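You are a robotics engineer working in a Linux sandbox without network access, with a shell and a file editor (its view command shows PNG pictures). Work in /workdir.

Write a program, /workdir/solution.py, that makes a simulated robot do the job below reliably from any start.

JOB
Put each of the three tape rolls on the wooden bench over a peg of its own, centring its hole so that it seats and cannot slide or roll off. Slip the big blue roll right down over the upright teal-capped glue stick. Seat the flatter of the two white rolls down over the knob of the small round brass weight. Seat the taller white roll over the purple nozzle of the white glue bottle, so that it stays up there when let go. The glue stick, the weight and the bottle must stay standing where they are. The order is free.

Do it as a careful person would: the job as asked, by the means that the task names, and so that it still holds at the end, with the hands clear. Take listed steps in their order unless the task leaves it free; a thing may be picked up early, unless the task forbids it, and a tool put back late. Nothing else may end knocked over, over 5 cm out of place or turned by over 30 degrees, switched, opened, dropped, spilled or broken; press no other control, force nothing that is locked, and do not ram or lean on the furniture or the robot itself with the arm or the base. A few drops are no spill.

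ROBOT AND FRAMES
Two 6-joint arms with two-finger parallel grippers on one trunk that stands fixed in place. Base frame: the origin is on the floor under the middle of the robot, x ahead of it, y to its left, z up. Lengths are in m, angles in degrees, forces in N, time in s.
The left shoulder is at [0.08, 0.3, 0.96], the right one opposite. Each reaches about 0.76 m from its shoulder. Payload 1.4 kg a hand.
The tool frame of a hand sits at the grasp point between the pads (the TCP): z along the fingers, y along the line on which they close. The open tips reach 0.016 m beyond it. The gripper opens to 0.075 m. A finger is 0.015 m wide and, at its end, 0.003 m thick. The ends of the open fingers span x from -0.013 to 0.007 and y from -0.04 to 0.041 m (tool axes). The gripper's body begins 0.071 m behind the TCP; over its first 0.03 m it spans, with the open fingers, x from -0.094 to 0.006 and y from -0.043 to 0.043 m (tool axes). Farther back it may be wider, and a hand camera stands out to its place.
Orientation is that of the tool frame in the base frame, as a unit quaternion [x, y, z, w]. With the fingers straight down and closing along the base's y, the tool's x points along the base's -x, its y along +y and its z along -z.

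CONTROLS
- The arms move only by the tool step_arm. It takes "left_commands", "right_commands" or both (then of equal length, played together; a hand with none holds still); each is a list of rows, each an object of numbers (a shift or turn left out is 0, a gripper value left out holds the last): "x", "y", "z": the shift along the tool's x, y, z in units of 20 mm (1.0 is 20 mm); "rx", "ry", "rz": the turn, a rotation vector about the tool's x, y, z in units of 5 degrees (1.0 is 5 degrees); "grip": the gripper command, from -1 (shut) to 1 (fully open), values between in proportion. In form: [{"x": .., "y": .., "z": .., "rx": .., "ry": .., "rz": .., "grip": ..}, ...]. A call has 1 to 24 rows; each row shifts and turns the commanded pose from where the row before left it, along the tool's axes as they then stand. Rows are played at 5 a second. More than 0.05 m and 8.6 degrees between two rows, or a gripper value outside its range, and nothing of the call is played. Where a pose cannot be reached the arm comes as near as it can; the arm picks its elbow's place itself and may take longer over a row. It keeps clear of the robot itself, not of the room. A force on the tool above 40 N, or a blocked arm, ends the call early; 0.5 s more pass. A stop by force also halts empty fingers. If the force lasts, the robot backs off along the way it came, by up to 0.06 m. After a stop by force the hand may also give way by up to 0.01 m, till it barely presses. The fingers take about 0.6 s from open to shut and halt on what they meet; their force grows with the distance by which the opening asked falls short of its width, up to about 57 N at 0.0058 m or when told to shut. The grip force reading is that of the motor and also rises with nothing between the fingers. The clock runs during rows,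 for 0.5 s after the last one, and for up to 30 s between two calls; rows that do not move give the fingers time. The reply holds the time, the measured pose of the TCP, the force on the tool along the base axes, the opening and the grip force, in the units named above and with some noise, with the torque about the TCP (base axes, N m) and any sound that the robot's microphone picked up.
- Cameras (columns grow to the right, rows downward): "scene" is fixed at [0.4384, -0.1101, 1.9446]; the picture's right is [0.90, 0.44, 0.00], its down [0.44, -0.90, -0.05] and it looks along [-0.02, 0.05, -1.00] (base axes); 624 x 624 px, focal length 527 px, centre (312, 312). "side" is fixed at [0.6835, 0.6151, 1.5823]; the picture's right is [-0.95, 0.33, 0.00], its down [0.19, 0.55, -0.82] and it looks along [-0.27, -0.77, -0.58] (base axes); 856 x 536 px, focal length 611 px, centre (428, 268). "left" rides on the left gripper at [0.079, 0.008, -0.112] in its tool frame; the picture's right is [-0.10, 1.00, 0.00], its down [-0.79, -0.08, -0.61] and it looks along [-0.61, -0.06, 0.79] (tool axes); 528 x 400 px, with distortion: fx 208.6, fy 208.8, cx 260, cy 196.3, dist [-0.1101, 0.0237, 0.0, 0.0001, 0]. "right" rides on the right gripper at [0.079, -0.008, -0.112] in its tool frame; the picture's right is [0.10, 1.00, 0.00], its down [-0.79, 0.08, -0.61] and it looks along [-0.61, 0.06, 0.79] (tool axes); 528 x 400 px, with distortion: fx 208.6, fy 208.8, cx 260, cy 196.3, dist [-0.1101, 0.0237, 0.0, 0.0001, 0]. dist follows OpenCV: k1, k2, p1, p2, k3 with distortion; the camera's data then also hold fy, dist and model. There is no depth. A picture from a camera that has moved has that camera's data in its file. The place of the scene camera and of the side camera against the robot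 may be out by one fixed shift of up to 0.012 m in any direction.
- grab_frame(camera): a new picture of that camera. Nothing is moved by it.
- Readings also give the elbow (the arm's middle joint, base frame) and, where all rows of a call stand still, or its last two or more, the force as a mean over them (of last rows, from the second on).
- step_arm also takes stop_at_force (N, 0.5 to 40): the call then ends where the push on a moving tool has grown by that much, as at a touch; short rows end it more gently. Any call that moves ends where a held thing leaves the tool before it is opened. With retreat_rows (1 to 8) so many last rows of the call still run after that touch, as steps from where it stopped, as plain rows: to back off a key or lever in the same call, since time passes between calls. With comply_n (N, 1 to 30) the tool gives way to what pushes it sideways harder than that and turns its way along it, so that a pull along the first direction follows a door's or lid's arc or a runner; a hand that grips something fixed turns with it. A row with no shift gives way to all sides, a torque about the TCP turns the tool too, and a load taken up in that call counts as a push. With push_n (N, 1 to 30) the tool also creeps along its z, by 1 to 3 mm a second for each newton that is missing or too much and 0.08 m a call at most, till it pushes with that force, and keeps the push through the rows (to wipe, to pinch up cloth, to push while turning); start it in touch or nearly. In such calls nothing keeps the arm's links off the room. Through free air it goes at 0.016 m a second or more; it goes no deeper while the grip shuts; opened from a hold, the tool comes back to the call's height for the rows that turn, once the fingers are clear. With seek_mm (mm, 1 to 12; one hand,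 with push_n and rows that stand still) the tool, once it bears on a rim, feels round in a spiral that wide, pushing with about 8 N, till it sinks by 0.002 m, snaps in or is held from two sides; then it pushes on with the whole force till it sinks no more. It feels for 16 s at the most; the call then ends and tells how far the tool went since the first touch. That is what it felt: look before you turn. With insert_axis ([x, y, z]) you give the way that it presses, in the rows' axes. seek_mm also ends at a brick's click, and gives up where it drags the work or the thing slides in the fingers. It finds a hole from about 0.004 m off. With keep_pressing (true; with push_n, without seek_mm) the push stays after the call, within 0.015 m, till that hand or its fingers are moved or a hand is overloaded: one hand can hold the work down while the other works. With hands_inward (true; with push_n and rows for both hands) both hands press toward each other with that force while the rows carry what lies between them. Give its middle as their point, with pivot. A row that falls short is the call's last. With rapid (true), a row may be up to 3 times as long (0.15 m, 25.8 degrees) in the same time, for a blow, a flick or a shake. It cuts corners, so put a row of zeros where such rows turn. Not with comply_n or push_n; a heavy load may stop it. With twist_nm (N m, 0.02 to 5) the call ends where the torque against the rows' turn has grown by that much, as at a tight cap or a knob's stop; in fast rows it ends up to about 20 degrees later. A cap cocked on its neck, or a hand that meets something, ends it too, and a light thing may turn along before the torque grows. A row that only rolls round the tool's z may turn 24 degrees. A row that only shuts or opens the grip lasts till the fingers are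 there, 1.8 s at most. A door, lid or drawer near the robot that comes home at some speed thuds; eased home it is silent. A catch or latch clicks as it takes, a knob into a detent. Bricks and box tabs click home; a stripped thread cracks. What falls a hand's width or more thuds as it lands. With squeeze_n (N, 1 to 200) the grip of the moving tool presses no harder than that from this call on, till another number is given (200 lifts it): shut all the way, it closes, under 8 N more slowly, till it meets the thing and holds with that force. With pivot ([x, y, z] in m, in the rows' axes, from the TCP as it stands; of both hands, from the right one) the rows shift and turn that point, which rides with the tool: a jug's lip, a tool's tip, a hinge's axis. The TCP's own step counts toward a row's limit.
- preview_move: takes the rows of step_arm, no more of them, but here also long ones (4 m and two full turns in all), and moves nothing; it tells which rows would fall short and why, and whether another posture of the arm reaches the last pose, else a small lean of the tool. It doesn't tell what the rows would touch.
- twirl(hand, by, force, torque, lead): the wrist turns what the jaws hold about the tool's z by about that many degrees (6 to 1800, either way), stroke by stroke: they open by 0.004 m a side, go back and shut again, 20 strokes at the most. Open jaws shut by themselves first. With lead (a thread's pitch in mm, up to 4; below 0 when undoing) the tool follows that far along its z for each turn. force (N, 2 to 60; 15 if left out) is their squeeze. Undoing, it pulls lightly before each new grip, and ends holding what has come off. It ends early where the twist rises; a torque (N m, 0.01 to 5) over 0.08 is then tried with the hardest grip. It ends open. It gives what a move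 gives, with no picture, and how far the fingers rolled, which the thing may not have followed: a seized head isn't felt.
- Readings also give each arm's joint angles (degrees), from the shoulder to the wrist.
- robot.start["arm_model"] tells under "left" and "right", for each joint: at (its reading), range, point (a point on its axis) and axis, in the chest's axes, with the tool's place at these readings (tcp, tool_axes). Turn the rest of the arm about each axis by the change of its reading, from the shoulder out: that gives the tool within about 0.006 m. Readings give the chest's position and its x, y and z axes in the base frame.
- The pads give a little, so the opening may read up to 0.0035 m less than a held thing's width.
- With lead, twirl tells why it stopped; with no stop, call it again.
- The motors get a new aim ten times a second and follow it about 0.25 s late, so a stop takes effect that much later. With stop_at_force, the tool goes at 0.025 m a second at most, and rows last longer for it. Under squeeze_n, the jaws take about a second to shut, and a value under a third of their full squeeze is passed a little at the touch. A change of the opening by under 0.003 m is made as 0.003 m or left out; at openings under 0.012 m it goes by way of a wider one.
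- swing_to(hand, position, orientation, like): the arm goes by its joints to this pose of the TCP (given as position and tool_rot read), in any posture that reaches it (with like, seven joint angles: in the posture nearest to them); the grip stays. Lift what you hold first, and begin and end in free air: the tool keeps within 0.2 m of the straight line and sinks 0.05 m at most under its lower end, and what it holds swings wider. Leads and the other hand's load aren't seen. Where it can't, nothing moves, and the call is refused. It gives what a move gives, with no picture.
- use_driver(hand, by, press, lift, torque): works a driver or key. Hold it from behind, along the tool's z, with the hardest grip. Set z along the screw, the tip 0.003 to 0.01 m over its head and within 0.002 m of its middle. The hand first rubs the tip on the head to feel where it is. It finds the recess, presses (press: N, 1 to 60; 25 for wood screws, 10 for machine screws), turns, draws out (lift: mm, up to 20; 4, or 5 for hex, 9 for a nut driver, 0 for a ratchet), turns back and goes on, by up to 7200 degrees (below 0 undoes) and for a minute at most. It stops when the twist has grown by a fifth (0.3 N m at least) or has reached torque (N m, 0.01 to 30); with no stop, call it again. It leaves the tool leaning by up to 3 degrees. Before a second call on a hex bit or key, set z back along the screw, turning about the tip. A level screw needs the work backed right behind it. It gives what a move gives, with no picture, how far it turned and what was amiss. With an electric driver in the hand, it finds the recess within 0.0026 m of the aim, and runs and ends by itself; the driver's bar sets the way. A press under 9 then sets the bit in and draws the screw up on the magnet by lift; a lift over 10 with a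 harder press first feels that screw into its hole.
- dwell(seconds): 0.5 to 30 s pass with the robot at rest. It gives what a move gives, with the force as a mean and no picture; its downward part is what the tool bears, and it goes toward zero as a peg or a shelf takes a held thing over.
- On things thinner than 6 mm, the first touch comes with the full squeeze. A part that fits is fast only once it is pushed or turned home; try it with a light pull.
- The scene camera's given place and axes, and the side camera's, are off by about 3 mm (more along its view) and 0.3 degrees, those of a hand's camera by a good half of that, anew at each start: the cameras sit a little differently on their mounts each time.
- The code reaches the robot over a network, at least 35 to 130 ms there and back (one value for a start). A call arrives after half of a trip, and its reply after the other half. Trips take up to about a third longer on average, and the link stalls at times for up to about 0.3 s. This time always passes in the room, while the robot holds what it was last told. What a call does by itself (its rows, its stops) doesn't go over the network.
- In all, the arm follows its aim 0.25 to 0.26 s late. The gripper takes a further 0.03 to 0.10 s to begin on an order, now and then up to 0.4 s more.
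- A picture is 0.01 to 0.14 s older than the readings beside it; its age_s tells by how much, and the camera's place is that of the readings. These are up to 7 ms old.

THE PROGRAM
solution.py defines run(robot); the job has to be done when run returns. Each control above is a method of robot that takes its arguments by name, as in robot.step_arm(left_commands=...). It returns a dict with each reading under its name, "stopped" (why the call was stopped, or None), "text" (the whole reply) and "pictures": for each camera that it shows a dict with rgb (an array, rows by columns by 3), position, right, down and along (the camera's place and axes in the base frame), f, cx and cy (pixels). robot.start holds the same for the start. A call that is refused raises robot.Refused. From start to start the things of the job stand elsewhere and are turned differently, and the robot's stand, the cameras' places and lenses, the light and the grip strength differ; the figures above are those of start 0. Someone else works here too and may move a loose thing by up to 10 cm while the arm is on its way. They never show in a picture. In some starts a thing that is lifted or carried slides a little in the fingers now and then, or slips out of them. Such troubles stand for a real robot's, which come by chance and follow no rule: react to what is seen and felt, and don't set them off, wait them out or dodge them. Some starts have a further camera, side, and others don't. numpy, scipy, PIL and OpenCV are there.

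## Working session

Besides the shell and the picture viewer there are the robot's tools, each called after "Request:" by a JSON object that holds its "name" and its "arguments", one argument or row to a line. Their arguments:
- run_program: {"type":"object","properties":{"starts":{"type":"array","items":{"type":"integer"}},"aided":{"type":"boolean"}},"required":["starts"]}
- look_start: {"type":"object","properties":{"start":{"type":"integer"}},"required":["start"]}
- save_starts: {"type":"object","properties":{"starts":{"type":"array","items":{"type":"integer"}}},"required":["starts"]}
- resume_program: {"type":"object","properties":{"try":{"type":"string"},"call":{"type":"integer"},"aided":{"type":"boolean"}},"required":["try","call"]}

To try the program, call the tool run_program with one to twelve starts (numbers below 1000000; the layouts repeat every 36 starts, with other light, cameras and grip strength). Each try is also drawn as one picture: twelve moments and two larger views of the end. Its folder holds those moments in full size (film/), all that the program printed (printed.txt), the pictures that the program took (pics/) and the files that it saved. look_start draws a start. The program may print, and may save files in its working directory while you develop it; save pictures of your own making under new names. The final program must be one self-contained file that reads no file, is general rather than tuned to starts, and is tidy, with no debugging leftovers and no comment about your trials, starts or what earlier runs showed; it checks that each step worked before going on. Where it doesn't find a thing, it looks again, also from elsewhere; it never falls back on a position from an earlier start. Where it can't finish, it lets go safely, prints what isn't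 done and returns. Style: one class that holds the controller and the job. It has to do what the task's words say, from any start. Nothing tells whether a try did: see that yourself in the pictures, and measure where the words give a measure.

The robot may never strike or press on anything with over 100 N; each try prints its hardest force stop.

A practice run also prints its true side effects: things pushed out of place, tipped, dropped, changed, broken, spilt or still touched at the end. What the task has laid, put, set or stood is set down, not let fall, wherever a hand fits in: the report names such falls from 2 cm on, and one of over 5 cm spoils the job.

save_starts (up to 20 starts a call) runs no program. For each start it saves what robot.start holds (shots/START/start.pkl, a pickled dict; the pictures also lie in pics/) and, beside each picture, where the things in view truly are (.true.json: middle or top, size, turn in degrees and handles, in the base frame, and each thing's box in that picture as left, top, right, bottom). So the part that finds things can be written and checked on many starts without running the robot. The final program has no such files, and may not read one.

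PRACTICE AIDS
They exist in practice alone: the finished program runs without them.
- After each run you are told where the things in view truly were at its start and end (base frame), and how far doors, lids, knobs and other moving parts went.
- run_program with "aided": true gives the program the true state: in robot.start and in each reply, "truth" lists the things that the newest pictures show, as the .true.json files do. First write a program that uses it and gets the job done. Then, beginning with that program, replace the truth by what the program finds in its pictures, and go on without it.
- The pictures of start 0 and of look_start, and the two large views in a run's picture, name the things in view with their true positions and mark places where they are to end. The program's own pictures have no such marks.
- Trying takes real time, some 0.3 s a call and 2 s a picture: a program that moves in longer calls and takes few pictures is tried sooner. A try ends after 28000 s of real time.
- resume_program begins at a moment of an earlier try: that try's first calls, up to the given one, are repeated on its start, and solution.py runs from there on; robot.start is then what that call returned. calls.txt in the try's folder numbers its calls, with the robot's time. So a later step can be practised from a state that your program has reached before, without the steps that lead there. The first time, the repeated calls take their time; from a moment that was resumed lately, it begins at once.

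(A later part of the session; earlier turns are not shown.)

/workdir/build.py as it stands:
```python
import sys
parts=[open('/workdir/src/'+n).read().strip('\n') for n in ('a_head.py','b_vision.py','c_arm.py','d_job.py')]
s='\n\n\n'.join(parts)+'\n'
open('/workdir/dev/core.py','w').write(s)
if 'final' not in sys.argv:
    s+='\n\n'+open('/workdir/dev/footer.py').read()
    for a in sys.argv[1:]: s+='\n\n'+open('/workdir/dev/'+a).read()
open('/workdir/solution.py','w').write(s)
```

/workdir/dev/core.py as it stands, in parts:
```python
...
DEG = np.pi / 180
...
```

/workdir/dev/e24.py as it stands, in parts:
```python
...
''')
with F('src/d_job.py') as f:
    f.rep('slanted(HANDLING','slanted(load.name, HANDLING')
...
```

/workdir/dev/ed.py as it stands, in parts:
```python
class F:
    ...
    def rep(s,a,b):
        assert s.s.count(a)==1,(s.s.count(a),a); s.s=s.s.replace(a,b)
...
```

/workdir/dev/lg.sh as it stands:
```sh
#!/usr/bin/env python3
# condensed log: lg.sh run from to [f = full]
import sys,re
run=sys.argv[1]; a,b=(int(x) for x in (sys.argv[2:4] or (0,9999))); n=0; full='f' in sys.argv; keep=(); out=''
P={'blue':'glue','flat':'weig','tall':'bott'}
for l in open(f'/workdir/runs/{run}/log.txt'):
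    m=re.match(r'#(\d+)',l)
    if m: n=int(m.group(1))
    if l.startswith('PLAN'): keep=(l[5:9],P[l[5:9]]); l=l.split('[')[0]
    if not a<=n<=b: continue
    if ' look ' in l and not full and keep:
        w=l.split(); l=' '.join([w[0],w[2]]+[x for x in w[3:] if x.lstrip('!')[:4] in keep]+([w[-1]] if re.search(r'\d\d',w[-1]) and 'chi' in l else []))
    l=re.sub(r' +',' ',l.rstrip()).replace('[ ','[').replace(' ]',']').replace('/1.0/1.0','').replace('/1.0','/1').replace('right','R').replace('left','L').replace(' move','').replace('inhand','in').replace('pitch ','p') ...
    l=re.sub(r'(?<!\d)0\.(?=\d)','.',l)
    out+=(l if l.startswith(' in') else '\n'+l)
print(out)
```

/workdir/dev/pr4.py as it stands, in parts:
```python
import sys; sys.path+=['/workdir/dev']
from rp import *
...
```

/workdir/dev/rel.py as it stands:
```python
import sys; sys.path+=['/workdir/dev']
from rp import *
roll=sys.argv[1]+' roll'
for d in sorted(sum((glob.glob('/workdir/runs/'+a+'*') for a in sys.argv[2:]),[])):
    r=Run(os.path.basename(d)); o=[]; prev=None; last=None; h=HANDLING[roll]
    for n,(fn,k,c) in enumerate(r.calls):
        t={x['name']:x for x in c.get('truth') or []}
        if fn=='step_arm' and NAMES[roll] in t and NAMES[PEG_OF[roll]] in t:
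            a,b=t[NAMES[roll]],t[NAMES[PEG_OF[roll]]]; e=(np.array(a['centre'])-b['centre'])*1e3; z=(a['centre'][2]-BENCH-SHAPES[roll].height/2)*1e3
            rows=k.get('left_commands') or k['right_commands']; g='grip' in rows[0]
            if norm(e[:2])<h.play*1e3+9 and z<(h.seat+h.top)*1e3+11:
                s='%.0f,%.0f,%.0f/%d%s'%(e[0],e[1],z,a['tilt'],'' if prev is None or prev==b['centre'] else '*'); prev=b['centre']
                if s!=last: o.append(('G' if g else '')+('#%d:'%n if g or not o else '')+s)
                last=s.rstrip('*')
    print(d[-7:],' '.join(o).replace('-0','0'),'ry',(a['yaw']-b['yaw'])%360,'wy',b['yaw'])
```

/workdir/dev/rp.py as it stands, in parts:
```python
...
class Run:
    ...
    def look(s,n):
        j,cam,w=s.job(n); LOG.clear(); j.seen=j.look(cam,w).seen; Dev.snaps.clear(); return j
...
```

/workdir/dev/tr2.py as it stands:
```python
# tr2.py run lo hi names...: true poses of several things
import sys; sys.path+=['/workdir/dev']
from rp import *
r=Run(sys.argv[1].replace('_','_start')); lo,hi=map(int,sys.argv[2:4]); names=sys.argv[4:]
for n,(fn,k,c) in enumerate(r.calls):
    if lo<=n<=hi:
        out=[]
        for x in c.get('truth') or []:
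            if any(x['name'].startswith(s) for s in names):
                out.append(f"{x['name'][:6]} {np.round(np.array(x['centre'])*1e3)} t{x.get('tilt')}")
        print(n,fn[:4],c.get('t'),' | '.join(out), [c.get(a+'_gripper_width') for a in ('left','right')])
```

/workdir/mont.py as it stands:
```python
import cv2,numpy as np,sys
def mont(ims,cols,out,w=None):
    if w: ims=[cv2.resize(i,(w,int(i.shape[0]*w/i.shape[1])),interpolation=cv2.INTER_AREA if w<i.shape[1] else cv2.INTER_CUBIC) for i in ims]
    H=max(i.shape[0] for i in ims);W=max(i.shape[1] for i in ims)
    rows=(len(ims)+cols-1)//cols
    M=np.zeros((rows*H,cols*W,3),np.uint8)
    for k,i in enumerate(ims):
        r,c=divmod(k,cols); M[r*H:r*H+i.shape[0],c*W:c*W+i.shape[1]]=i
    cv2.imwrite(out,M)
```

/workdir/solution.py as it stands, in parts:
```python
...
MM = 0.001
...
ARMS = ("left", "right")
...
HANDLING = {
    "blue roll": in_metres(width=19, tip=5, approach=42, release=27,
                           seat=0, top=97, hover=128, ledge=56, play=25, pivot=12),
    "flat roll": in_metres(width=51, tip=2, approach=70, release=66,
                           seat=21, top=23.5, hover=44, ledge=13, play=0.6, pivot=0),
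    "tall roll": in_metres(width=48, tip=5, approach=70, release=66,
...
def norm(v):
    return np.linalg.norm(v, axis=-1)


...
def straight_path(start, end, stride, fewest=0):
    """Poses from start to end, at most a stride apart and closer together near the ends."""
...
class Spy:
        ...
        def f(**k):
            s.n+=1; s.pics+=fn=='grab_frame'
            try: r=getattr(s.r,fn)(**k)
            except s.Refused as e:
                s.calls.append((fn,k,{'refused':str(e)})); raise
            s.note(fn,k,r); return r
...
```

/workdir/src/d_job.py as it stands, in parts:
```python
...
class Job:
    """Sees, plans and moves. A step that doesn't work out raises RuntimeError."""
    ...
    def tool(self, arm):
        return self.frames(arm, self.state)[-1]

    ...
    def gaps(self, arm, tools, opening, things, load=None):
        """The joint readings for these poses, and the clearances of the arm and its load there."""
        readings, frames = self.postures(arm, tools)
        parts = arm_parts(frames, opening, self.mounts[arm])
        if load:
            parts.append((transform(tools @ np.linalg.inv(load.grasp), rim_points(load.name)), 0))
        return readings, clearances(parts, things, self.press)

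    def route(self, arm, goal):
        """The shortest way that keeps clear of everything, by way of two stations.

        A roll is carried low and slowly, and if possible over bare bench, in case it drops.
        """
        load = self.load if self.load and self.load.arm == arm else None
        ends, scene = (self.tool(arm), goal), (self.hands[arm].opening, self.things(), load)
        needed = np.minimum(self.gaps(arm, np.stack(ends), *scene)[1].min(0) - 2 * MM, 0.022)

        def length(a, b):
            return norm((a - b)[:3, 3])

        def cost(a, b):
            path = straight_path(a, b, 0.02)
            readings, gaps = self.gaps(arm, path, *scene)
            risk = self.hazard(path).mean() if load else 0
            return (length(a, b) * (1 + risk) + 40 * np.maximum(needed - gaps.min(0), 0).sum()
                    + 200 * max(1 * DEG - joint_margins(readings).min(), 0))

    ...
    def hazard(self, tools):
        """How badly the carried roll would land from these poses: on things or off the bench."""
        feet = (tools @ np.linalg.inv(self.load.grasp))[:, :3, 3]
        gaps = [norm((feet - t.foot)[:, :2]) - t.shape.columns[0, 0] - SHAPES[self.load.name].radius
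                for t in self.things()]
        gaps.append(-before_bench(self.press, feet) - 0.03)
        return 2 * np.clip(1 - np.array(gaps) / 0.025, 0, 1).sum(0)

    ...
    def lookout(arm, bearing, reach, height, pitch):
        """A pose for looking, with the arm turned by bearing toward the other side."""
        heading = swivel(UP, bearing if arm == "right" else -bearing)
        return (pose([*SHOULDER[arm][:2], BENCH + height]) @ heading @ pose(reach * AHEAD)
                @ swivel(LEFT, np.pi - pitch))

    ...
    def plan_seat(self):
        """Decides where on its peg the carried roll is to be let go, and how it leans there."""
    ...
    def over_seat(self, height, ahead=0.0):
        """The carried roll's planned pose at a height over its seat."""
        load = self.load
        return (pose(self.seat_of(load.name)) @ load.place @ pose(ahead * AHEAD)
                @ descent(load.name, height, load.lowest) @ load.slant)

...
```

```bash
cd /workdir && python3 dev/rel.py flat 036; cat runs/036_start1035/printed.txt; python3 dev/tr2.py 036_1035 0 200 'glue b' brass narrow medium | awk '{k=$0; sub(/^[0-9]+ [a-z]+ [0-9.None]+ /,"",k); sub(/\[[0-9.None, ]+\]$/,"",k); if(k!=p && $2=="step")print; p=k}' | cut -c1-210 | sed 's/  */ /g' | head -80
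```

```text
art1032 #28:-1,0,40/12 0,0,28/5 -1,0,23/2 G#31:0,0,21/0 ry 49.0 wy 110.0
art1033 #57:-5,5,51/11 0,0,39/10 0,0,25/3 0,0,21/0 ry 39.0 wy -157.0
art1034 #87:-6,-1,50/10 0,0,34/9 0,0,25/1 1,0,21/0 ry 9.0 wy -161.0
art1035 #29:-7,6,53/15 -5,6,53/16 -5,4,49/16 -4,5,53/16 -1,1,40/14* -1,0,39/10 -1,0,40/14 -1,0,39/10 -2,0,42/14 -1,0,39/10 -2,0,41/14 -1,0,39/10 -2,0,43/14 -1,0,39/10 -2,0,42/14 -1,0,39/10 -2,1,42/13* 0,0,39/10* -1,1,40/14* -1,1,39/10 -2,1,43/14* 0,1,39/10* -1,1,40/14 0,0,38/10* -1,0,38/12 1,-1,33/9* G#58:0,0,34/9* G#107:0,-1,35/9* -5,2,50/12* -1,0,41/11* 0,0,23/4 1,0,23/2 G#123:1,0,21/0 ry 312.0 wy -178.0
tart219 #28:-8,-3,51/13 0,0,40/11 0,0,29/4* 0,1,22/2 G#33:0,1,21/0 ry 217.0 wy 133.0
tart255 #28:-6,-3,53/12 0,0,39/10 0,0,39/5* 0,0,34/11* 0,0,30/4 -1,0,22/2 G#35:-1,0,21/0 ry 216.0 wy 133.0
tart343 #58:-7,2,48/13 -6,2,50/13 -1,0,40/11 0,0,29/5 0,0,26/3 0,0,30/6 0,0,24/3 0,0,28/6* 0,0,28/3 0,0,34/7* 0,0,27/4 0,0,33/7* -1,0,28/3 1,-1,29/7* 0,-1,31/3 0,0,33/8 -1,0,22/3 G#76:0,0,21/0 ry 340.0 wy 136.0
tart375 #88:-5,-2,54/11 0,0,34/8 1,1,25/1 1,1,25/0* 0,0,24/3* 0,0,26/1 0,0,25/4* 0,0,26/1 -4,-1,22/3* -5,-1,21/0* ry 125.0 wy 30.0
tart379 #61:-6,3,55/14 -7,4,51/13 -7,4,49/13 -6,2,52/13 -6,3,52/13 -1,0,40/11 0,0,39/6 0,0,36/12 0,0,28/5 0,0,25/3 0,1,24/3 0,0,23/5* 0,0,24/3 -1,2,23/4* -2,2,22/2* G#79:-2,2,21/0 ry 339.0 wy 137.0
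tart411 #88:-6,-2,53/11 -1,0,39/9 0,0,29/3 1,0,25/1 0,0,24/3 0,0,26/1 0,0,26/4* -1,0,26/2 -3,-2,22/3* -5,-2,21/0 ry 125.0 wy 30.0
tart415 #56:-6,3,51/13 -1,0,40/11 0,0,30/5 0,0,26/3 2,-1,24/3 -1,0,23/4* -1,0,23/2 -1,1,22/3 -2,2,21/2 G#66:-2,2,21/0 ry 339.0 wy 137.0
tart447 #98:-4,0,52/11 1,0,30/8 2,1,25/1* 2,1,25/0 0,0,26/3* 0,0,26/0 0,0,26/4* -2,-1,21/0 ry 125.0 wy 31.0
calls 155 pics 47 t 361.1 real 492
10 step 40.4 narrow [554. -66. 886.] t0 | brass [ 648. -140. 902.] t0 | medium [ 510. -263. 892.] t0 | glue b [ 633. -210. 967.] t0 [0.0749, 0.07]
21 step 56.7 narrow [553. -66. 916.] t4 | brass [ 648. -140. 902.] t0 | medium [ 510. -263. 892.] t0 | glue b [ 633. -210. 967.] t0 [0.0749, 0.0508]
24 step 62.7 narrow [597. -98. 943.] t10 | brass [ 648. -140. 902.] t0 | medium [ 510. -263. 892.] t0 | glue b [ 633. -210. 967.] t0 [0.0749, 0.0508]
26 step 67.7 narrow [ 641. -134. 951.] t17 | brass [ 648. -140. 902.] t0 | medium [ 510. -263. 892.] t0 | glue b [ 633. -210. 967.] t0 [0.0749, 0.0508]
28 step 70.0 narrow [ 643. -134. 942.] t16 | brass [ 648. -140. 902.] t0 | medium [ 510. -263. 892.] t0 | glue b [ 633. -210. 967.] t0 [0.0749, 0.0508]
29 step 71.5 narrow [ 641. -134. 939.] t15 | brass [ 648. -140. 902.] t0 | medium [ 510. -263. 892.] t0 | glue b [ 633. -210. 967.] t0 [0.0749, 0.0508]
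31 step 73.5 narrow [ 643. -134. 939.] t16 | brass [ 648. -140. 902.] t0 | medium [ 510. -263. 892.] t0 | glue b [ 633. -210. 967.] t0 [0.0749, 0.0508]
32 step 75.1 narrow [ 643. -136. 935.] t16 | brass [ 648. -140. 902.] t0 | medium [ 510. -263. 892.] t0 | glue b [ 633. -210. 967.] t0 [0.0749, 0.0508]
33 step 76.8 narrow [ 644. -135. 939.] t16 | brass [ 648. -140. 902.] t0 | medium [ 510. -263. 892.] t0 | glue b [ 633. -210. 967.] t0 [0.0749, 0.0508]
35 step 80.1 narrow [ 648. -139. 926.] t14 | brass [ 649. -140. 902.] t0 | medium [ 510. -263. 892.] t0 | glue b [ 633. -210. 967.] t0 [0.0749, 0.0508]
36 step 83.9 narrow [ 648. -140. 925.] t10 | brass [ 649. -140. 902.] t0 | medium [ 510. -263. 892.] t0 | glue b [ 633. -210. 967.] t0 [0.0749, 0.0508]
37 step 87.5 narrow [ 648. -140. 926.] t14 | brass [ 649. -140. 902.] t0 | medium [ 510. -263. 892.] t0 | glue b [ 633. -210. 967.] t0 [0.0749, 0.0508]
38 step 91.3 narrow [ 648. -140. 925.] t10 | brass [ 649. -140. 902.] t0 | medium [ 510. -263. 892.] t0 | glue b [ 633. -210. 967.] t0 [0.0749, 0.0508]
39 step 95.0 narrow [ 647. -140. 928.] t14 | brass [ 649. -140. 902.] t0 | medium [ 510. -263. 892.] t0 | glue b [ 633. -210. 967.] t0 [0.0749, 0.0508]
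40 step 99.2 narrow [ 648. -140. 925.] t10 | brass [ 649. -140. 902.] t0 | medium [ 510. -263. 892.] t0 | glue b [ 633. -210. 967.] t0 [0.0749, 0.0508]
41 step 103.1 narrow [ 647. -140. 927.] t14 | brass [ 649. -140. 902.] t0 | medium [ 510. -263. 892.] t0 | glue b [ 633. -210. 967.] t0 [0.0749, 0.0508]
42 step 106.6 narrow [ 648. -140. 925.] t10 | brass [ 649. -140. 902.] t0 | medium [ 510. -263. 892.] t0 | glue b [ 633. -210. 967.] t0 [0.0749, 0.0508]
44 step 112.1 narrow [ 647. -140. 929.] t14 | brass [ 649. -140. 902.] t0 | medium [ 510. -263. 892.] t0 | glue b [ 633. -210. 967.] t0 [0.0749, 0.0508]
45 step 116.0 narrow [ 648. -140. 925.] t10 | brass [ 649. -140. 902.] t0 | medium [ 510. -263. 892.] t0 | glue b [ 633. -210. 967.] t0 [0.0749, 0.0508]
46 step 119.8 narrow [ 647. -140. 928.] t14 | brass [ 649. -140. 902.] t0 | medium [ 510. -263. 892.] t0 | glue b [ 633. -210. 967.] t0 [0.0749, 0.0508]
47 step 123.3 narrow [ 648. -140. 925.] t10 | brass [ 649. -140. 902.] t0 | medium [ 510. -263. 892.] t0 | glue b [ 633. -210. 967.] t0 [0.0749, 0.0508]
48 step 126.3 narrow [ 647. -140. 928.] t13 | brass [ 649. -141. 902.] t0 | medium [ 510. -263. 892.] t0 | glue b [ 633. -210. 967.] t0 [0.0749, 0.0508]
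49 step 130.2 narrow [ 648. -140. 925.] t10 | brass [ 648. -140. 902.] t0 | medium [ 510. -263. 892.] t0 | glue b [ 633. -210. 967.] t0 [0.0749, 0.0508]
50 step 134.8 narrow [ 647. -140. 926.] t14 | brass [ 648. -141. 902.] t0 | medium [ 510. -263. 892.] t0 | glue b [ 633. -210. 967.] t0 [0.0749, 0.0508]
51 step 138.7 narrow [ 647. -140. 925.] t10 | brass [ 648. -141. 902.] t0 | medium [ 510. -263. 892.] t0 | glue b [ 633. -210. 967.] t0 [0.0749, 0.0508]
52 step 142.2 narrow [ 647. -140. 929.] t14 | brass [ 649. -141. 902.] t0 | medium [ 510. -263. 892.] t0 | glue b [ 633. -210. 967.] t0 [0.0749, 0.0508]
53 step 145.7 narrow [ 648. -140. 925.] t10 | brass [ 648. -141. 902.] t0 | medium [ 510. -263. 892.] t0 | glue b [ 633. -210. 967.] t0 [0.0749, 0.0508]
54 step 149.6 narrow [ 647. -140. 926.] t14 | brass [ 648. -141. 902.] t0 | medium [ 510. -263. 892.] t0 | glue b [ 633. -210. 967.] t0 [0.0749, 0.0508]
55 step 153.6 narrow [ 646. -140. 924.] t10 | brass [ 646. -140. 902.] t0 | medium [ 510. -263. 892.] t0 | glue b [ 633. -210. 967.] t0 [0.0749, 0.0508]
56 step 156.4 narrow [ 645. -140. 924.] t12 | brass [ 646. -140. 902.] t0 | medium [ 510. -263. 892.] t0 | glue b [ 633. -210. 967.] t0 [0.0749, 0.0508]
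57 step 160.7 narrow [ 646. -141. 919.] t9 | brass [ 645. -140. 902.] t0 | medium [ 510. -263. 892.] t0 | glue b [ 633. -210. 967.] t0 [0.0749, 0.0508]
58 step 162.0 narrow [ 645. -141. 920.] t9 | brass [ 645. -141. 902.] t0 | medium [ 510. -263. 892.] t0 | glue b [ 633. -210. 967.] t0 [0.0749, 0.0658]
59 step 164.8 narrow [ 645. -141. 920.] t9 | brass [ 645. -141. 902.] t0 | medium [ 510. -263. 892.] t0 | glue b [ 634. -210. 967.] t0 [0.0749, 0.0658]
107 step 276.5 narrow [ 645. -141. 921.] t9 | brass [ 645. -140. 902.] t0 | medium [ 510. -263. 892.] t0 | glue b [ 634. -210. 967.] t0 [0.0269, 0.0508]
108 step 278.8 narrow [ 643. -143. 947.] t13 | brass [ 643. -142. 902.] t0 | medium [ 510. -263. 892.] t0 | glue b [ 634. -210. 967.] t0 [0.0269, 0.0508]
114 step 284.1 narrow [ 636. -141. 953.] t14 | brass [ 643. -142. 902.] t0 | medium [ 510. -263. 892.] t0 | glue b [ 634. -210. 967.] t0 [0.0269, 0.0508]
116 step 286.2 narrow [ 638. -140. 949.] t12 | brass [ 643. -142. 902.] t0 | medium [ 510. -263. 892.] t0 | glue b [ 634. -210. 967.] t0 [0.0269, 0.0508]
117 step 288.0 narrow [ 638. -140. 936.] t12 | brass [ 643. -142. 902.] t0 | medium [ 510. -263. 892.] t0 | glue b [ 634. -210. 967.] t0 [0.0269, 0.0508]
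120 step 292.8 narrow [ 643. -142. 927.] t11 | brass [ 644. -142. 902.] t0 | medium [ 510. -263. 892.] t0 | glue b [ 634. -210. 967.] t0 [0.0269, 0.0508]
121 step 296.2 narrow [ 644. -142. 909.] t4 | brass [ 644. -142. 902.] t0 | medium [ 510. -263. 892.] t0 | glue b [ 634. -210. 967.] t0 [0.0269, 0.0508]
122 step 298.5 narrow [ 645. -142. 909.] t2 | brass [ 644. -142. 902.] t0 | medium [ 510. -263. 892.] t0 | glue b [ 634. -210. 967.] t0 [0.0269, 0.0508]
123 step 299.5 narrow [ 645. -142. 907.] t0 | brass [ 644. -142. 902.] t0 | medium [ 510. -263. 892.] t0 | glue b [ 634. -210. 967.] t0 [0.0269, 0.0658]
126 step 308.6 narrow [ 645. -142. 907.] t0 | brass [ 644. -142. 902.] t0 | medium [ 510. -263. 892.] t0 | glue b [ 630. -213. 967.] t0 [0.0269, 0.0658]
137 step 327.4 narrow [ 645. -142. 907.] t0 | brass [ 644. -142. 902.] t0 | medium [ 510. -263. 893.] t0 | glue b [ 630. -213. 967.] t0 [0.0269, 0.0479]
138 step 329.6 narrow [ 645. -142. 907.] t0 | brass [ 644. -142. 902.] t0 | medium [ 511. -263. 933.] t5 | glue b [ 630. -213. 967.] t0 [0.0269, 0.0479]
141 step 336.8 narrow [ 645. -142. 907.] t0 | brass [ 644. -142. 902.] t0 | medium [ 553. -223. 1086.] t6 | glue b [ 630. -213. 967.] t0 [0.0269, 0.0476]
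143 step 340.7 narrow [ 645. -142. 907.] t0 | brass [ 644. -142. 902.] t0 | medium [ 630. -214. 1088.] t6 | glue b [ 630. -213. 967.] t0 [0.0269, 0.0476]
145 step 342.8 narrow [ 645. -142. 907.] t0 | brass [ 644. -142. 902.] t0 | medium [ 631. -213. 1081.] t5 | glue b [ 630. -213. 967.] t0 [0.0269, 0.0476]
146 step 344.5 narrow [ 645. -142. 907.] t0 | brass [ 644. -142. 902.] t0 | medium [ 631. -213. 1074.] t4 | glue b [ 630. -213. 967.] t0 [0.0269, 0.0476]
148 step 347.8 narrow [ 645. -142. 907.] t0 | brass [ 644. -142. 902.] t0 | medium [ 630. -211. 1056.] t3 | glue b [ 630. -213. 967.] t0 [0.0269, 0.0476]
149 step 349.4 narrow [ 645. -142. 907.] t0 | brass [ 644. -142. 902.] t0 | medium [ 631. -212. 1045.] t1 | glue b [ 630. -213. 967.] t0 [0.0269, 0.0476]
150 step 350.8 narrow [ 645. -142. 907.] t0 | brass [ 644. -142. 902.] t0 | medium [ 631. -212. 1042.] t0 | glue b [ 630. -213. 967.] t0 [0.0269, 0.0476]
```

```bash
cd /workdir && python3 dev/lg.sh 036_start1035 6 40; python3 dev/lg.sh 036_start1035 95 128
```

```text
#6 look L flat:.96 tall:.97 blue:.83/.9/.9 glue:.83/.9/.9 weig:.92/.9/.7 bott:.87/.7/1 chi 3,1,1,1,2,1,0,1
#7 look R flat:.83 tall:.93 bott:.88/.8/1 glue:.96/.7/1 weig:.90/.9/.9 blue:.86 chi 3,1,1,1,0,0,0,0
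#8 look scene flat:.86 tall:.97 blue:.82 glue:.91/.9/1 weig:.84/.8/1 bott:.94/.9/1 chi 0,0,0,0,0,0
STEP park
STEP park
PLAN flat roll R cost 15.2 p48 heading 26 61.7s
STEP pick
#9 grip R {'grip': .8666666666666669} .07
#11 R 22 [351.5 94. -116.1] off [-1.7 -.9 -3.7]
#12 R flat:.89 !weig:.18/.0/.9
#13 R 7 [2.9 6.8 -28.4] off [.3 .1 -1.1]
#14 R flat:.94/.9/1 !weig:.18/.0/.8
#15 R 5 [-.5 -.2 -23.8] off [-.2 .2 -1.1]
#16 R flat:.82/.8/1 !weig:.29/.0/.7
#17 R 2 [.1 -.2 -8.8] off [.6 -0. 1.8]
#18 R 1 [-.7 -.1 -2.1] off [-.5 -.5 1.1]
#19 R 1 [.4 .5 -1.3] off [.2 -.3 -0.]
#20 grip R {'grip': -1.0} .0508
#21 R 5 [0. 0. 35.] off [-1.6 -.3 -5.8]
#22 R !weig:.27/.0/.6 flat:.85/.6/.9 in [7.5 -0. 16.] p48.0 s.0 t4.1 rel [-70.5 -11.2 29.9] err [7.4 4.2 -.3] [-16.8 89.5 -0.]
STEP seat
#23 scene weig:.31/.9/1
#24 R 11 [23.6 -43.2 26.6] off [.8 -0. -.2]
#25 R weig:.85 flat:.93/.8/.8 in [7.5 -0. 16.] p48.0 s.0 t10.0 rel [-50.7 42.4 57.] err [6.7 4.9 -.2] [7.3 4.3 0.]
#26 R 13 [25.5 -50.9 8.] off [.1 1.7 -1.5]
#27 R weig:.92 flat:.90/1/.9 in [7.5 -0. 16.] p48.0 s.0 t16.8 rel [-6.4 5.3 64.6] err [6.9 4.5 -.8] [7.7 4.3 0.]
#28 R 2 [.7 -2.9 -11.3] off [.4 -.1 2.9]
#29 R 1 [-.4 .2 -3.2] off [-.7 1. .3]
#30 R weig:.95 flat:.88/.9/.9 in [7.5 -0. 16.] p48.0 s.0 t15.5 rel [-6.2 4.5 53.2] err [7.3 3.6 -.1] [7.8 4.2 0.]
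#31 R 1 [.7 -1.8 -.3] off [1.3 1.9 .7]
#32 R 1 [-1.3 -1.6 -1.] off [-.3 -.9 -3.7]
#33 R 2 [.3 1.1 3.5] off [1. -.5 -.3]
#34 R weig:.92 flat:.87/.9/.9 in [7.5 -0. 16.] p48.0 s.0 t15.6 rel [-3.9 3.8 52.7] err [6.7 3.9 -.7] [7.8 4.2 -0.]
#35 R 8 [2.3 -6.1 -16.4] off [-.5 -.1 4.7]
#36 R 12 [.2 -.5 -9.5] off [3.3 -.9 9.]
#37 R 12 [-4. 3.2 .8] off [1. -0. -1.]
#38 R 13 [-.7 -.3 -9.8] off [4.4 -2.7 9.9]
#39 R 12 [-3. 3.5 .8] off [-.6 -1. 1.]
#40 R 13 [.9 .6 -12.] off [4. -2.8 12.]

#95 grip R {'grip': .8666666666666669} .0696
#97 R 24 [412.8 -14.6 -77.8] off [1.1 -1.5 5.5]
#98 R flat:.81 weig:.92/1/.3 0,83,8,2
#99 R 16 [2.1 2.9 -44.] off [-1. -1.1 1.5]
#100 R flat:.88 weig:.85/1/.7 0,16,3,1
#101 R 7 [-.4 -.8 -28.3] off [-.7 1.2 1.4]
#102 R flat:.77 weig:.83/1/.7
#103 R 2 [.5 -1.7 -11.1] off [1.2 1.7 -6.2]
#104 R 1 [-1.2 -1.5 6.4] off [-.6 .9 -8.3]
#105 R 2 [.5 -.8 8.5] off [-.5 .8 -8.2]
#106 R 2 [.4 -.7 8.3] off [-.8 -.4 -1.3]
#107 grip R {'grip': -1.0} .0508
#108 R 5 [0. 0. 35.] off [-2.6 -.4 -8.6]
#109 R weig:.80 flat:.78/1/.8 0,15 in [8.4 0. 15.6] p56.0 s-.0 t12.0 rel [-.3 -.7 61.] err [9.4 6.3 -.1] [10.7 5.2 .1]
STEP seat
#110 scene 0,22,3,0
#111 side
#112 L weig:.95/1/.5 2,1,1,17,4
#113 R weig:.81 flat:.79/1/.8 in [6.5 -0. 14.8] p53.0 s.0 t15.0 rel [-.1 -.6 63.1] err [8.9 6.7 .9] [10.3 5.4 .1]
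#114 R 5 [-5.1 3.8 2.5] off [-1. .1 2.2]
#115 R weig:.89 flat:.81/1/.8 in [6.5 -0. 14.8] p53.0 s.0 t15.7 rel [-6.3 1.6 68.3] err [9.5 6.6 1.1] [10.3 5.4 .1]
#116 R 2 [1.6 -.1 -9.7] off [.3 .6 6.4]
#117 R 2 [.3 .1 -12.2] off [-.5 -1.1 -.9]
#118 R 1 [.7 1.5 1.1] off [-.6 -.7 -1.5]
#119 R weig:.82 flat:.80/1/.8 in [6.5 -0. 14.8] p53.0 s.0 t13.9 rel [-5.3 2.7 50.8] err [8.6 6.7 .7] [10.3 5.4 .1]
#120 R 8 [4.4 -5.6 -15.3] off [-0. .5 6.6]
#121 R 11 [.4 -.5 -13.9] off [.2 -.8 -2.4]
#122 R 5 [.6 1.1 -3.] off [1.3 -.2 3.4]
#123 grip R {'grip': .7600000000000002} .0658
#124 R 8 [0. 0. 60.] off [-.1 -.6 5.6]
#125 R flat:.81/1/.8 weig:.73/1/.6 0,26,0,3
STEP park
#127 R 23 [-376.1 -167.3 95.6] off [1.3 .3 2.2]
#128 scene flat:.87 weig:.90/1/.6 0,16,20,236,1,0,0
STEP park
STEP park
PLAN tall roll R cost 6.9 p51 heading 5 .2s
STEP pick
```

View /workdir/runs/036_start1035/film.png

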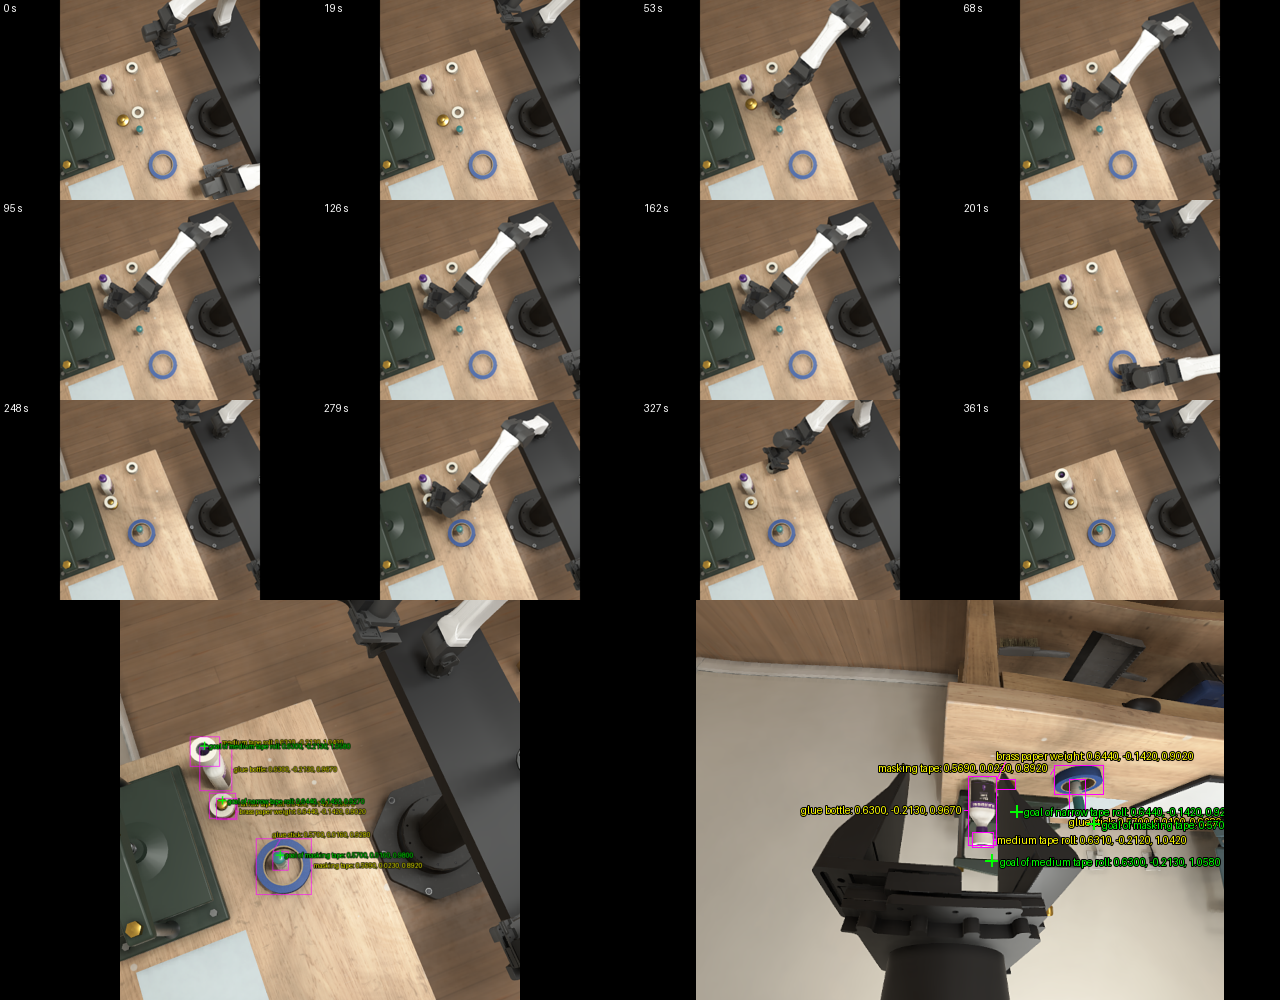

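```bash
cd /workdir && cat > dev/rt1.py <<'EOF'
import sys; sys.path+=['/workdir/dev']
from rp import *
r=Run(sys.argv[1].replace('_','_start')); n=int(sys.argv[2]); arm=sys.argv[3]
j=r.look(n)
goal=j.lookout(arm,0,.21,.2,30*DEG)
import time; t=time.time(); path=j.route(arm,goal); print('time',time.time()-t)
things=j.things()
g=j.gaps(arm,np.r_[j.tool(arm)[None],path],j.hands[arm].opening,things)[1]
print([t.name for t in things])
for p,x in list(zip(np.r_[j.tool(arm)[None],path],g))[:16]: print(np.round(p[:3,3]*1e3),np.round(x.min(0)*1e3).astype(int),x.min(1).argmin())
EOF
python3 dev/rt1.py 036_1035 125 right; python3 dev/rt1.py 036_1035 60 right
```

```text
time 0.5057470798492432
['blue roll', 'weight', 'glue stick', 'bottle', 'tall roll', 'flat roll']
[ 647. -134.  984.] [ 63  48  49  49  31   1 101  56] 4
[ 634. -138.  984.] [63 60 54 49 39 -2 94 56] 4
[ 611. -144.  984.] [63 47 64 50 56  6 82 56] 4
[ 599. -148.  984.] [63 58 71 52 60 15 77 58] 4
[ 596. -149.  985.] [65 60 74 53 60 17 77 59] 4
[ 589. -153.  987.] [69 68 82 57 63 22 76 62] 4
[ 577. -158.  991.] [76 80 92 63 68 32 76 67] 4
[ 561. -165.  995.] [85 95 99 72 76 46 78 76] 4
[ 542. -174. 1001.] [ 96 113 109  85  88  33  81  87] 3
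[ 521. -184. 1007.] [108 135 122 102 103  45  87 102] 3
[ 498. -195. 1014.] [119 158 137 122 121  60  94 121] 3
[ 473. -206. 1021.] [126 182 155 144 142  80 103 142] 3
[ 447. -218. 1028.] [132 208 175 168 165 102 115 165] 3
[ 421. -230. 1036.] [140 234 197 193 189 126 129 189] 3
[ 396. -242. 1043.] [147 259 219 219 213 150 143 214] 3
[ 371. -253. 1051.] [154 284 241 244 238 174 156 239] 3
time 0.32769131660461426
['blue roll', 'weight', 'glue stick', 'bottle', 'tall roll', 'flat roll']
[ 650. -132.  988.] [ 67  39 138  53  46   2 106  43] 4
[ 638. -136.  994.] [ 72  52 144  57  56   0 103  47] 4
[ 615. -142. 1003.] [ 82  46 156  66  39  13 101  57] 4
[ 602. -146. 1008.] [ 87  59 164  72  51  22 101  62] 4
[ 600. -147. 1009.] [ 88  62 166  73  54  23 101  63] 4
[ 592. -151. 1011.] [ 92  68 173  76  64  29 100  65] 4
[ 580. -156. 1013.] [ 98  79 185  80  79  38  99  69] 4
[ 564. -163. 1017.] [106  94 201  88  89  49 100  75] 3
[ 545. -172. 1021.] [115 112 221  98  98  31 102  85] 3
[ 524. -182. 1025.] [126 132 243 113 111  41 106  98] 3
[ 500. -193. 1030.] [135 155 254 130 127  57 112 115] 3
[ 475. -205. 1036.] [140 179 268 151 146  76 119 135] 3
[ 449. -217. 1041.] [145 205 284 173 168  98 128 157] 3
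[ 423. -229. 1047.] [150 230 302 197 191 123 138 181] 3
[ 397. -241. 1053.] [155 256 320 222 215 148 148 206] 3
[ 372. -253. 1058.] [161 281 339 247 238 172 160 230] 3
```

```bash
cd /workdir && cp solution.py dev/sol_old.py && python3 - <<'EOF'
import sys; sys.path.append('/workdir/dev')
from ed import *
with F('src/d_job.py') as f:
    f.rep('''        A roll is carried low and slowly, and if possible over bare bench, in case it drops.
        """
''','''        Where an end is cramped, the way has to gain room as it leaves it. A roll is carried low
        and slowly, and if possible over bare bench, in case it drops.
        """
''')
    f.rep('''        needed = np.minimum(self.gaps(arm, np.stack(ends), *scene)[1].min(0) - 2 * MM, 0.022)
''','''        room = self.gaps(arm, ends, *scene)[1] - 2 * MM
''')
    f.rep('''        ends, scene = (self.tool(arm), goal), (self.hands[arm].opening, self.things(), load)
''','''        ends = np.stack([self.tool(arm), goal])
        scene = self.hands[arm].opening, self.things(), load
''')
    f.rep('''            return norm((a - b)[:3, 3])

        def cost''','''            return norm((a - b)[..., :3, 3])

        def cost''')
    f.rep('''            risk = self.hazard(path).mean() if load else 0
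            return (length(a, b) * (1 + risk) + 40 * np.maximum(needed - gaps.min(0), 0).sum()
''','''            needed = (room + length(path[:, None], ends)[..., None, None] / 3).min(1, initial=0.022)
            risk = self.hazard(path).mean() if load else 0
            return (length(a, b) * (1 + risk) + 40 * (needed - gaps).max(0, initial=0).sum()
''')
EOF
python3 build.py; python3 dev/rt1.py 036_1035 125 right
cat > dev/rt2.py <<'EOF'
import sys; sys.path+=['/workdir/dev']
from rp import *
import sol_old as O
from multiprocessing import Pool
def stats(j,arm,path):
    ends=np.stack([j.tool(arm),path[-1]])
    P=np.r_[ends[:1],path]
    fine=np.concatenate([straight_path(a,b,0.005) for a,b in zip(P,P[1:])])
    load=j.load if j.load and j.load.arm==arm else None
    g=j.gaps(arm,fine,j.hands[arm].opening,j.things(),load)[1].min((1,2))
    d=norm((fine[:,None]-ends)[...,:3,3]).min(1)
    far=d>0.012
    return [norm(np.diff(P[:,:3,3],axis=0)).sum()*1e3, g[far].min()*1e3 if far.any() else 99, (P[:,2,3].max()-ends[:,2,3].max())*1e3]
def one(d):
    out=[]
    try: r=Run(os.path.basename(d))
    except Exception: return out
    ns=sorted(r.snaps)
    for a,n in zip(ns,ns[1:]):
        cam,w,dd=r.snaps[n]; pl=r.snaps[a][2]['load']
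        j=Job.__new__(Job); j.__dict__.update(copy.deepcopy(dd))
        if cam=='scene' and j.load:
            arm=j.load.arm
            try: j.plan_seat()
            except RuntimeError: continue
            goal=j.over_seat(HANDLING[j.load.name].hover)@j.load.grasp; kind='carry '+j.load.name
        elif cam in ARMS and pl and not j.load and pl.name=='flat roll':
            arm=cam; goal=j.lookout(arm,0,.21,.2,30*DEG); kind='park'
        else: continue
        out.append((d[-12:],n,kind,stats(j,arm,O.Job.route(j,arm,goal)),stats(j,arm,j.route(arm,goal))))
    return out
if __name__=='__main__':
    ds=sorted(sum((glob.glob('/workdir/runs/'+a+'*') for a in sys.argv[1:]),[]))
    with Pool(2) as p: res=sum(p.map(one,ds,1),[])
    print(len(res))
    for d,n,k,a,b in res:
        if np.abs(np.array(a)-b).max()>1 or b[1]<8: print(d,n,k,np.round(a),np.round(b))
EOF
time OMP_NUM_THREADS=1 OPENBLAS_NUM_THREADS=1 python3 dev/rt2.py 033 034 036
```

```text
time 0.5044310092926025
['blue roll', 'weight', 'glue stick', 'bottle', 'tall roll', 'flat roll']
[ 647. -134.  984.] [ 63  48  49  49  31   1 101  56] 4
[ 647. -134.  991.] [ 70  49  53  56  33   1 106  62] 4
[ 647. -134. 1009.] [ 88  36  64  73  42   7 121  80] 4
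[ 647. -134. 1034.] [112  56  82  97  57  19 140 104] 4
[ 647. -134. 1060.] [133  71 104 123  76  27 148 129] 4
[ 647. -134. 1085.] [136  80 124 141  94  27 159 149] 4
[ 647. -134. 1102.] [140  88 138 152 108  33 169 161] 4
[ 647. -134. 1109.] [141  92 143 157 113  31 172 165] 4
[ 644. -135. 1109.] [142  93 145 157 115  32 173 166] 4
[ 637. -138. 1109.] [143  96 151 160 120  34 176 168] 4
[ 626. -143. 1108.] [145 102 160 163 128  39 181 172] 4
[ 611. -150. 1107.] [148 109 172 168 140  45 186 176] 4
[ 593. -158. 1105.] [167 126 186 168 150  51 190 176] 4
[ 572. -167. 1104.] [180 145 197 170 152  60 186 177] 4
[ 549. -177. 1102.] [190 167 199 173 156  72 182 179] 3
[ 524. -188. 1100.] [205 182 203 180 164  79 180 184] 3
165
33_start1008 20 carry flat roll [149.  21.   0.] [144.  26.   0.]
33_start1009 50 carry flat roll [157.  21.  13.] [143.  21.  20.]
33_start1011 24 carry flat roll [153.  15.   0.] [152.  21.   0.]
33_start1013 99 carry flat roll [154.  20.  10.] [155.  27.  20.]
33_start1014 20 carry flat roll [150.  21.   0.] [176.  24.  16.]
33_start1015 51 carry flat roll [205.  21.   0.] [271.  26.   0.]
33_start1016 22 carry flat roll [221.  17.  20.] [241.  19.  45.]
33_start1017 52 carry flat roll [176.  20.   0.] [201.  23.  14.]
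33_start1018 55 carry flat roll [108.  20.   0.] [100.  26.   0.]
33_start1019 82 carry flat roll [162.  19.   0.] [188.  23.  13.]
34_start1021 50 carry flat roll [199.  20.   0.] [224.  22.  16.]
34_start1022 51 carry flat roll [168.  19.   0.] [194.  22.  15.]
34_start1023 86 carry flat roll [181.  11.   0.] [193.  16.   2.]
34_start1025 20 carry flat roll [152.  20.   0.] [178.  24.  16.]
34_start1026 50 carry flat roll [139.  22.   0.] [133.  26.   0.]
34_start1029 50 carry flat roll [117.  21.   0.] [143.  25.  18.]
36_start1032 20 carry flat roll [396.  17.  85.] [435.  17. 125.]
36_start1032 33 park [574.   8.  45.] [556.   6.  13.]
36_start1034 81 carry flat roll [200.  20.   0.] [225.  22.  13.]
36_start1035 60 park [427.  -0.   0.] [436.   3.   0.]
36_start1035 125 park [424.  -3.   0.] [537.   1.  28.]
036_start375 84 carry flat roll [183.  10.   0.] [180.  16.   0.]
036_start411 83 carry flat roll [170.  11.   0.] [179.  16.   0.]
036_start447 83 carry flat roll [172.  11.   0.] [224.  15.  27.]
real	2m34.696s
user	4m51.494s
sys	0m3.281s
```

```bash
cd /workdir && python3 build.py final && awk 'length>100{print FILENAME": "FNR}' solution.py; wc -l solution.py; python3 -m pyflakes solution.py 2>&1 | head; python3 -c "import solution"; grep -n "open(\|truth\|pickle\|print(" solution.py; grep -n "^class " solution.py; tail -12 solution.py; sed -n '/def route/,/def hazard/p' solution.py; cp -r src src_v9; cp solution.py dev/final_candidate_2.py
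```

```text
1607 solution.py
python3.13: No module named pyflakes
1579:            print(f"Setback: {trouble}.")
1603:                print(f"Not done: the {roll} is not on the {peg}.")
758:class Job:
                break
            tries[plan.name] += 1
            if not (self.attempt(self.pick, plan) and self.attempt(self.seat)):
                self.back_out(plan.arm)
            self.attempt(self.park, plan.arm)
        for roll, peg in PEG_OF.items():
            if roll not in self.seated:
                print(f"Not done: the {roll} is not on the {peg}.")


def run(robot):
    Job(robot).work()
    def route(self, arm, goal):
        """The shortest way that keeps clear of everything, by way of two stations.

        Where an end is cramped, the way has to gain room as it leaves it. A roll is carried low
        and slowly, and if possible over bare bench, in case it drops.
        """
        load = self.load if self.load and self.load.arm == arm else None
        ends = np.stack([self.tool(arm), goal])
        scene = self.hands[arm].opening, self.things(), load
        room = self.gaps(arm, ends, *scene)[1] - 2 * MM

        def length(a, b):
            return norm((a - b)[..., :3, 3])

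        def cost(a, b):
            path = straight_path(a, b, 0.02)
            readings, gaps = self.gaps(arm, path, *scene)
            needed = (room + length(path[:, None], ends)[..., None, None] / 3).min(1, initial=0.022)
            risk = self.hazard(path).mean() if load else 0
            return (length(a, b) * (1 + risk) + 40 * (needed - gaps).max(0, initial=0).sum()
                    + 200 * max(1 * DEG - joint_margins(readings).min(), 0))

        def stations(end):
            back = unit((SHOULDER[arm] - end[:3, 3]) * [1, 1, 0])
            shifts = product((0, 0.02, 0.045, 0.085, 0.125, 0.165, 0.2), (0, 0.05, 0.12))
            spots = [pose(up * UP + inward * back) @ end for up, inward in shifts]
            return [(cost(end, spot), spot) for spot in spots]

        options = [(a + b, one, two) for (a, one), (b, two) in product(*map(stations, ends))]
        least, corners = np.inf, None
        for legs, one, two in sorted(options, key=lambda o: o[0] + length(*o[1:])):
            if legs + length(one, two) < least:
                total = legs + cost(one, two)
                if total < least:
                    least, corners = total, (ends[0], one, two, goal)
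        return np.concatenate([straight_path(a, b, 0.018 if load else 0.03)
                               for a, b in zip(corners, corners[1:])])

    def hazard(self, tools):
```

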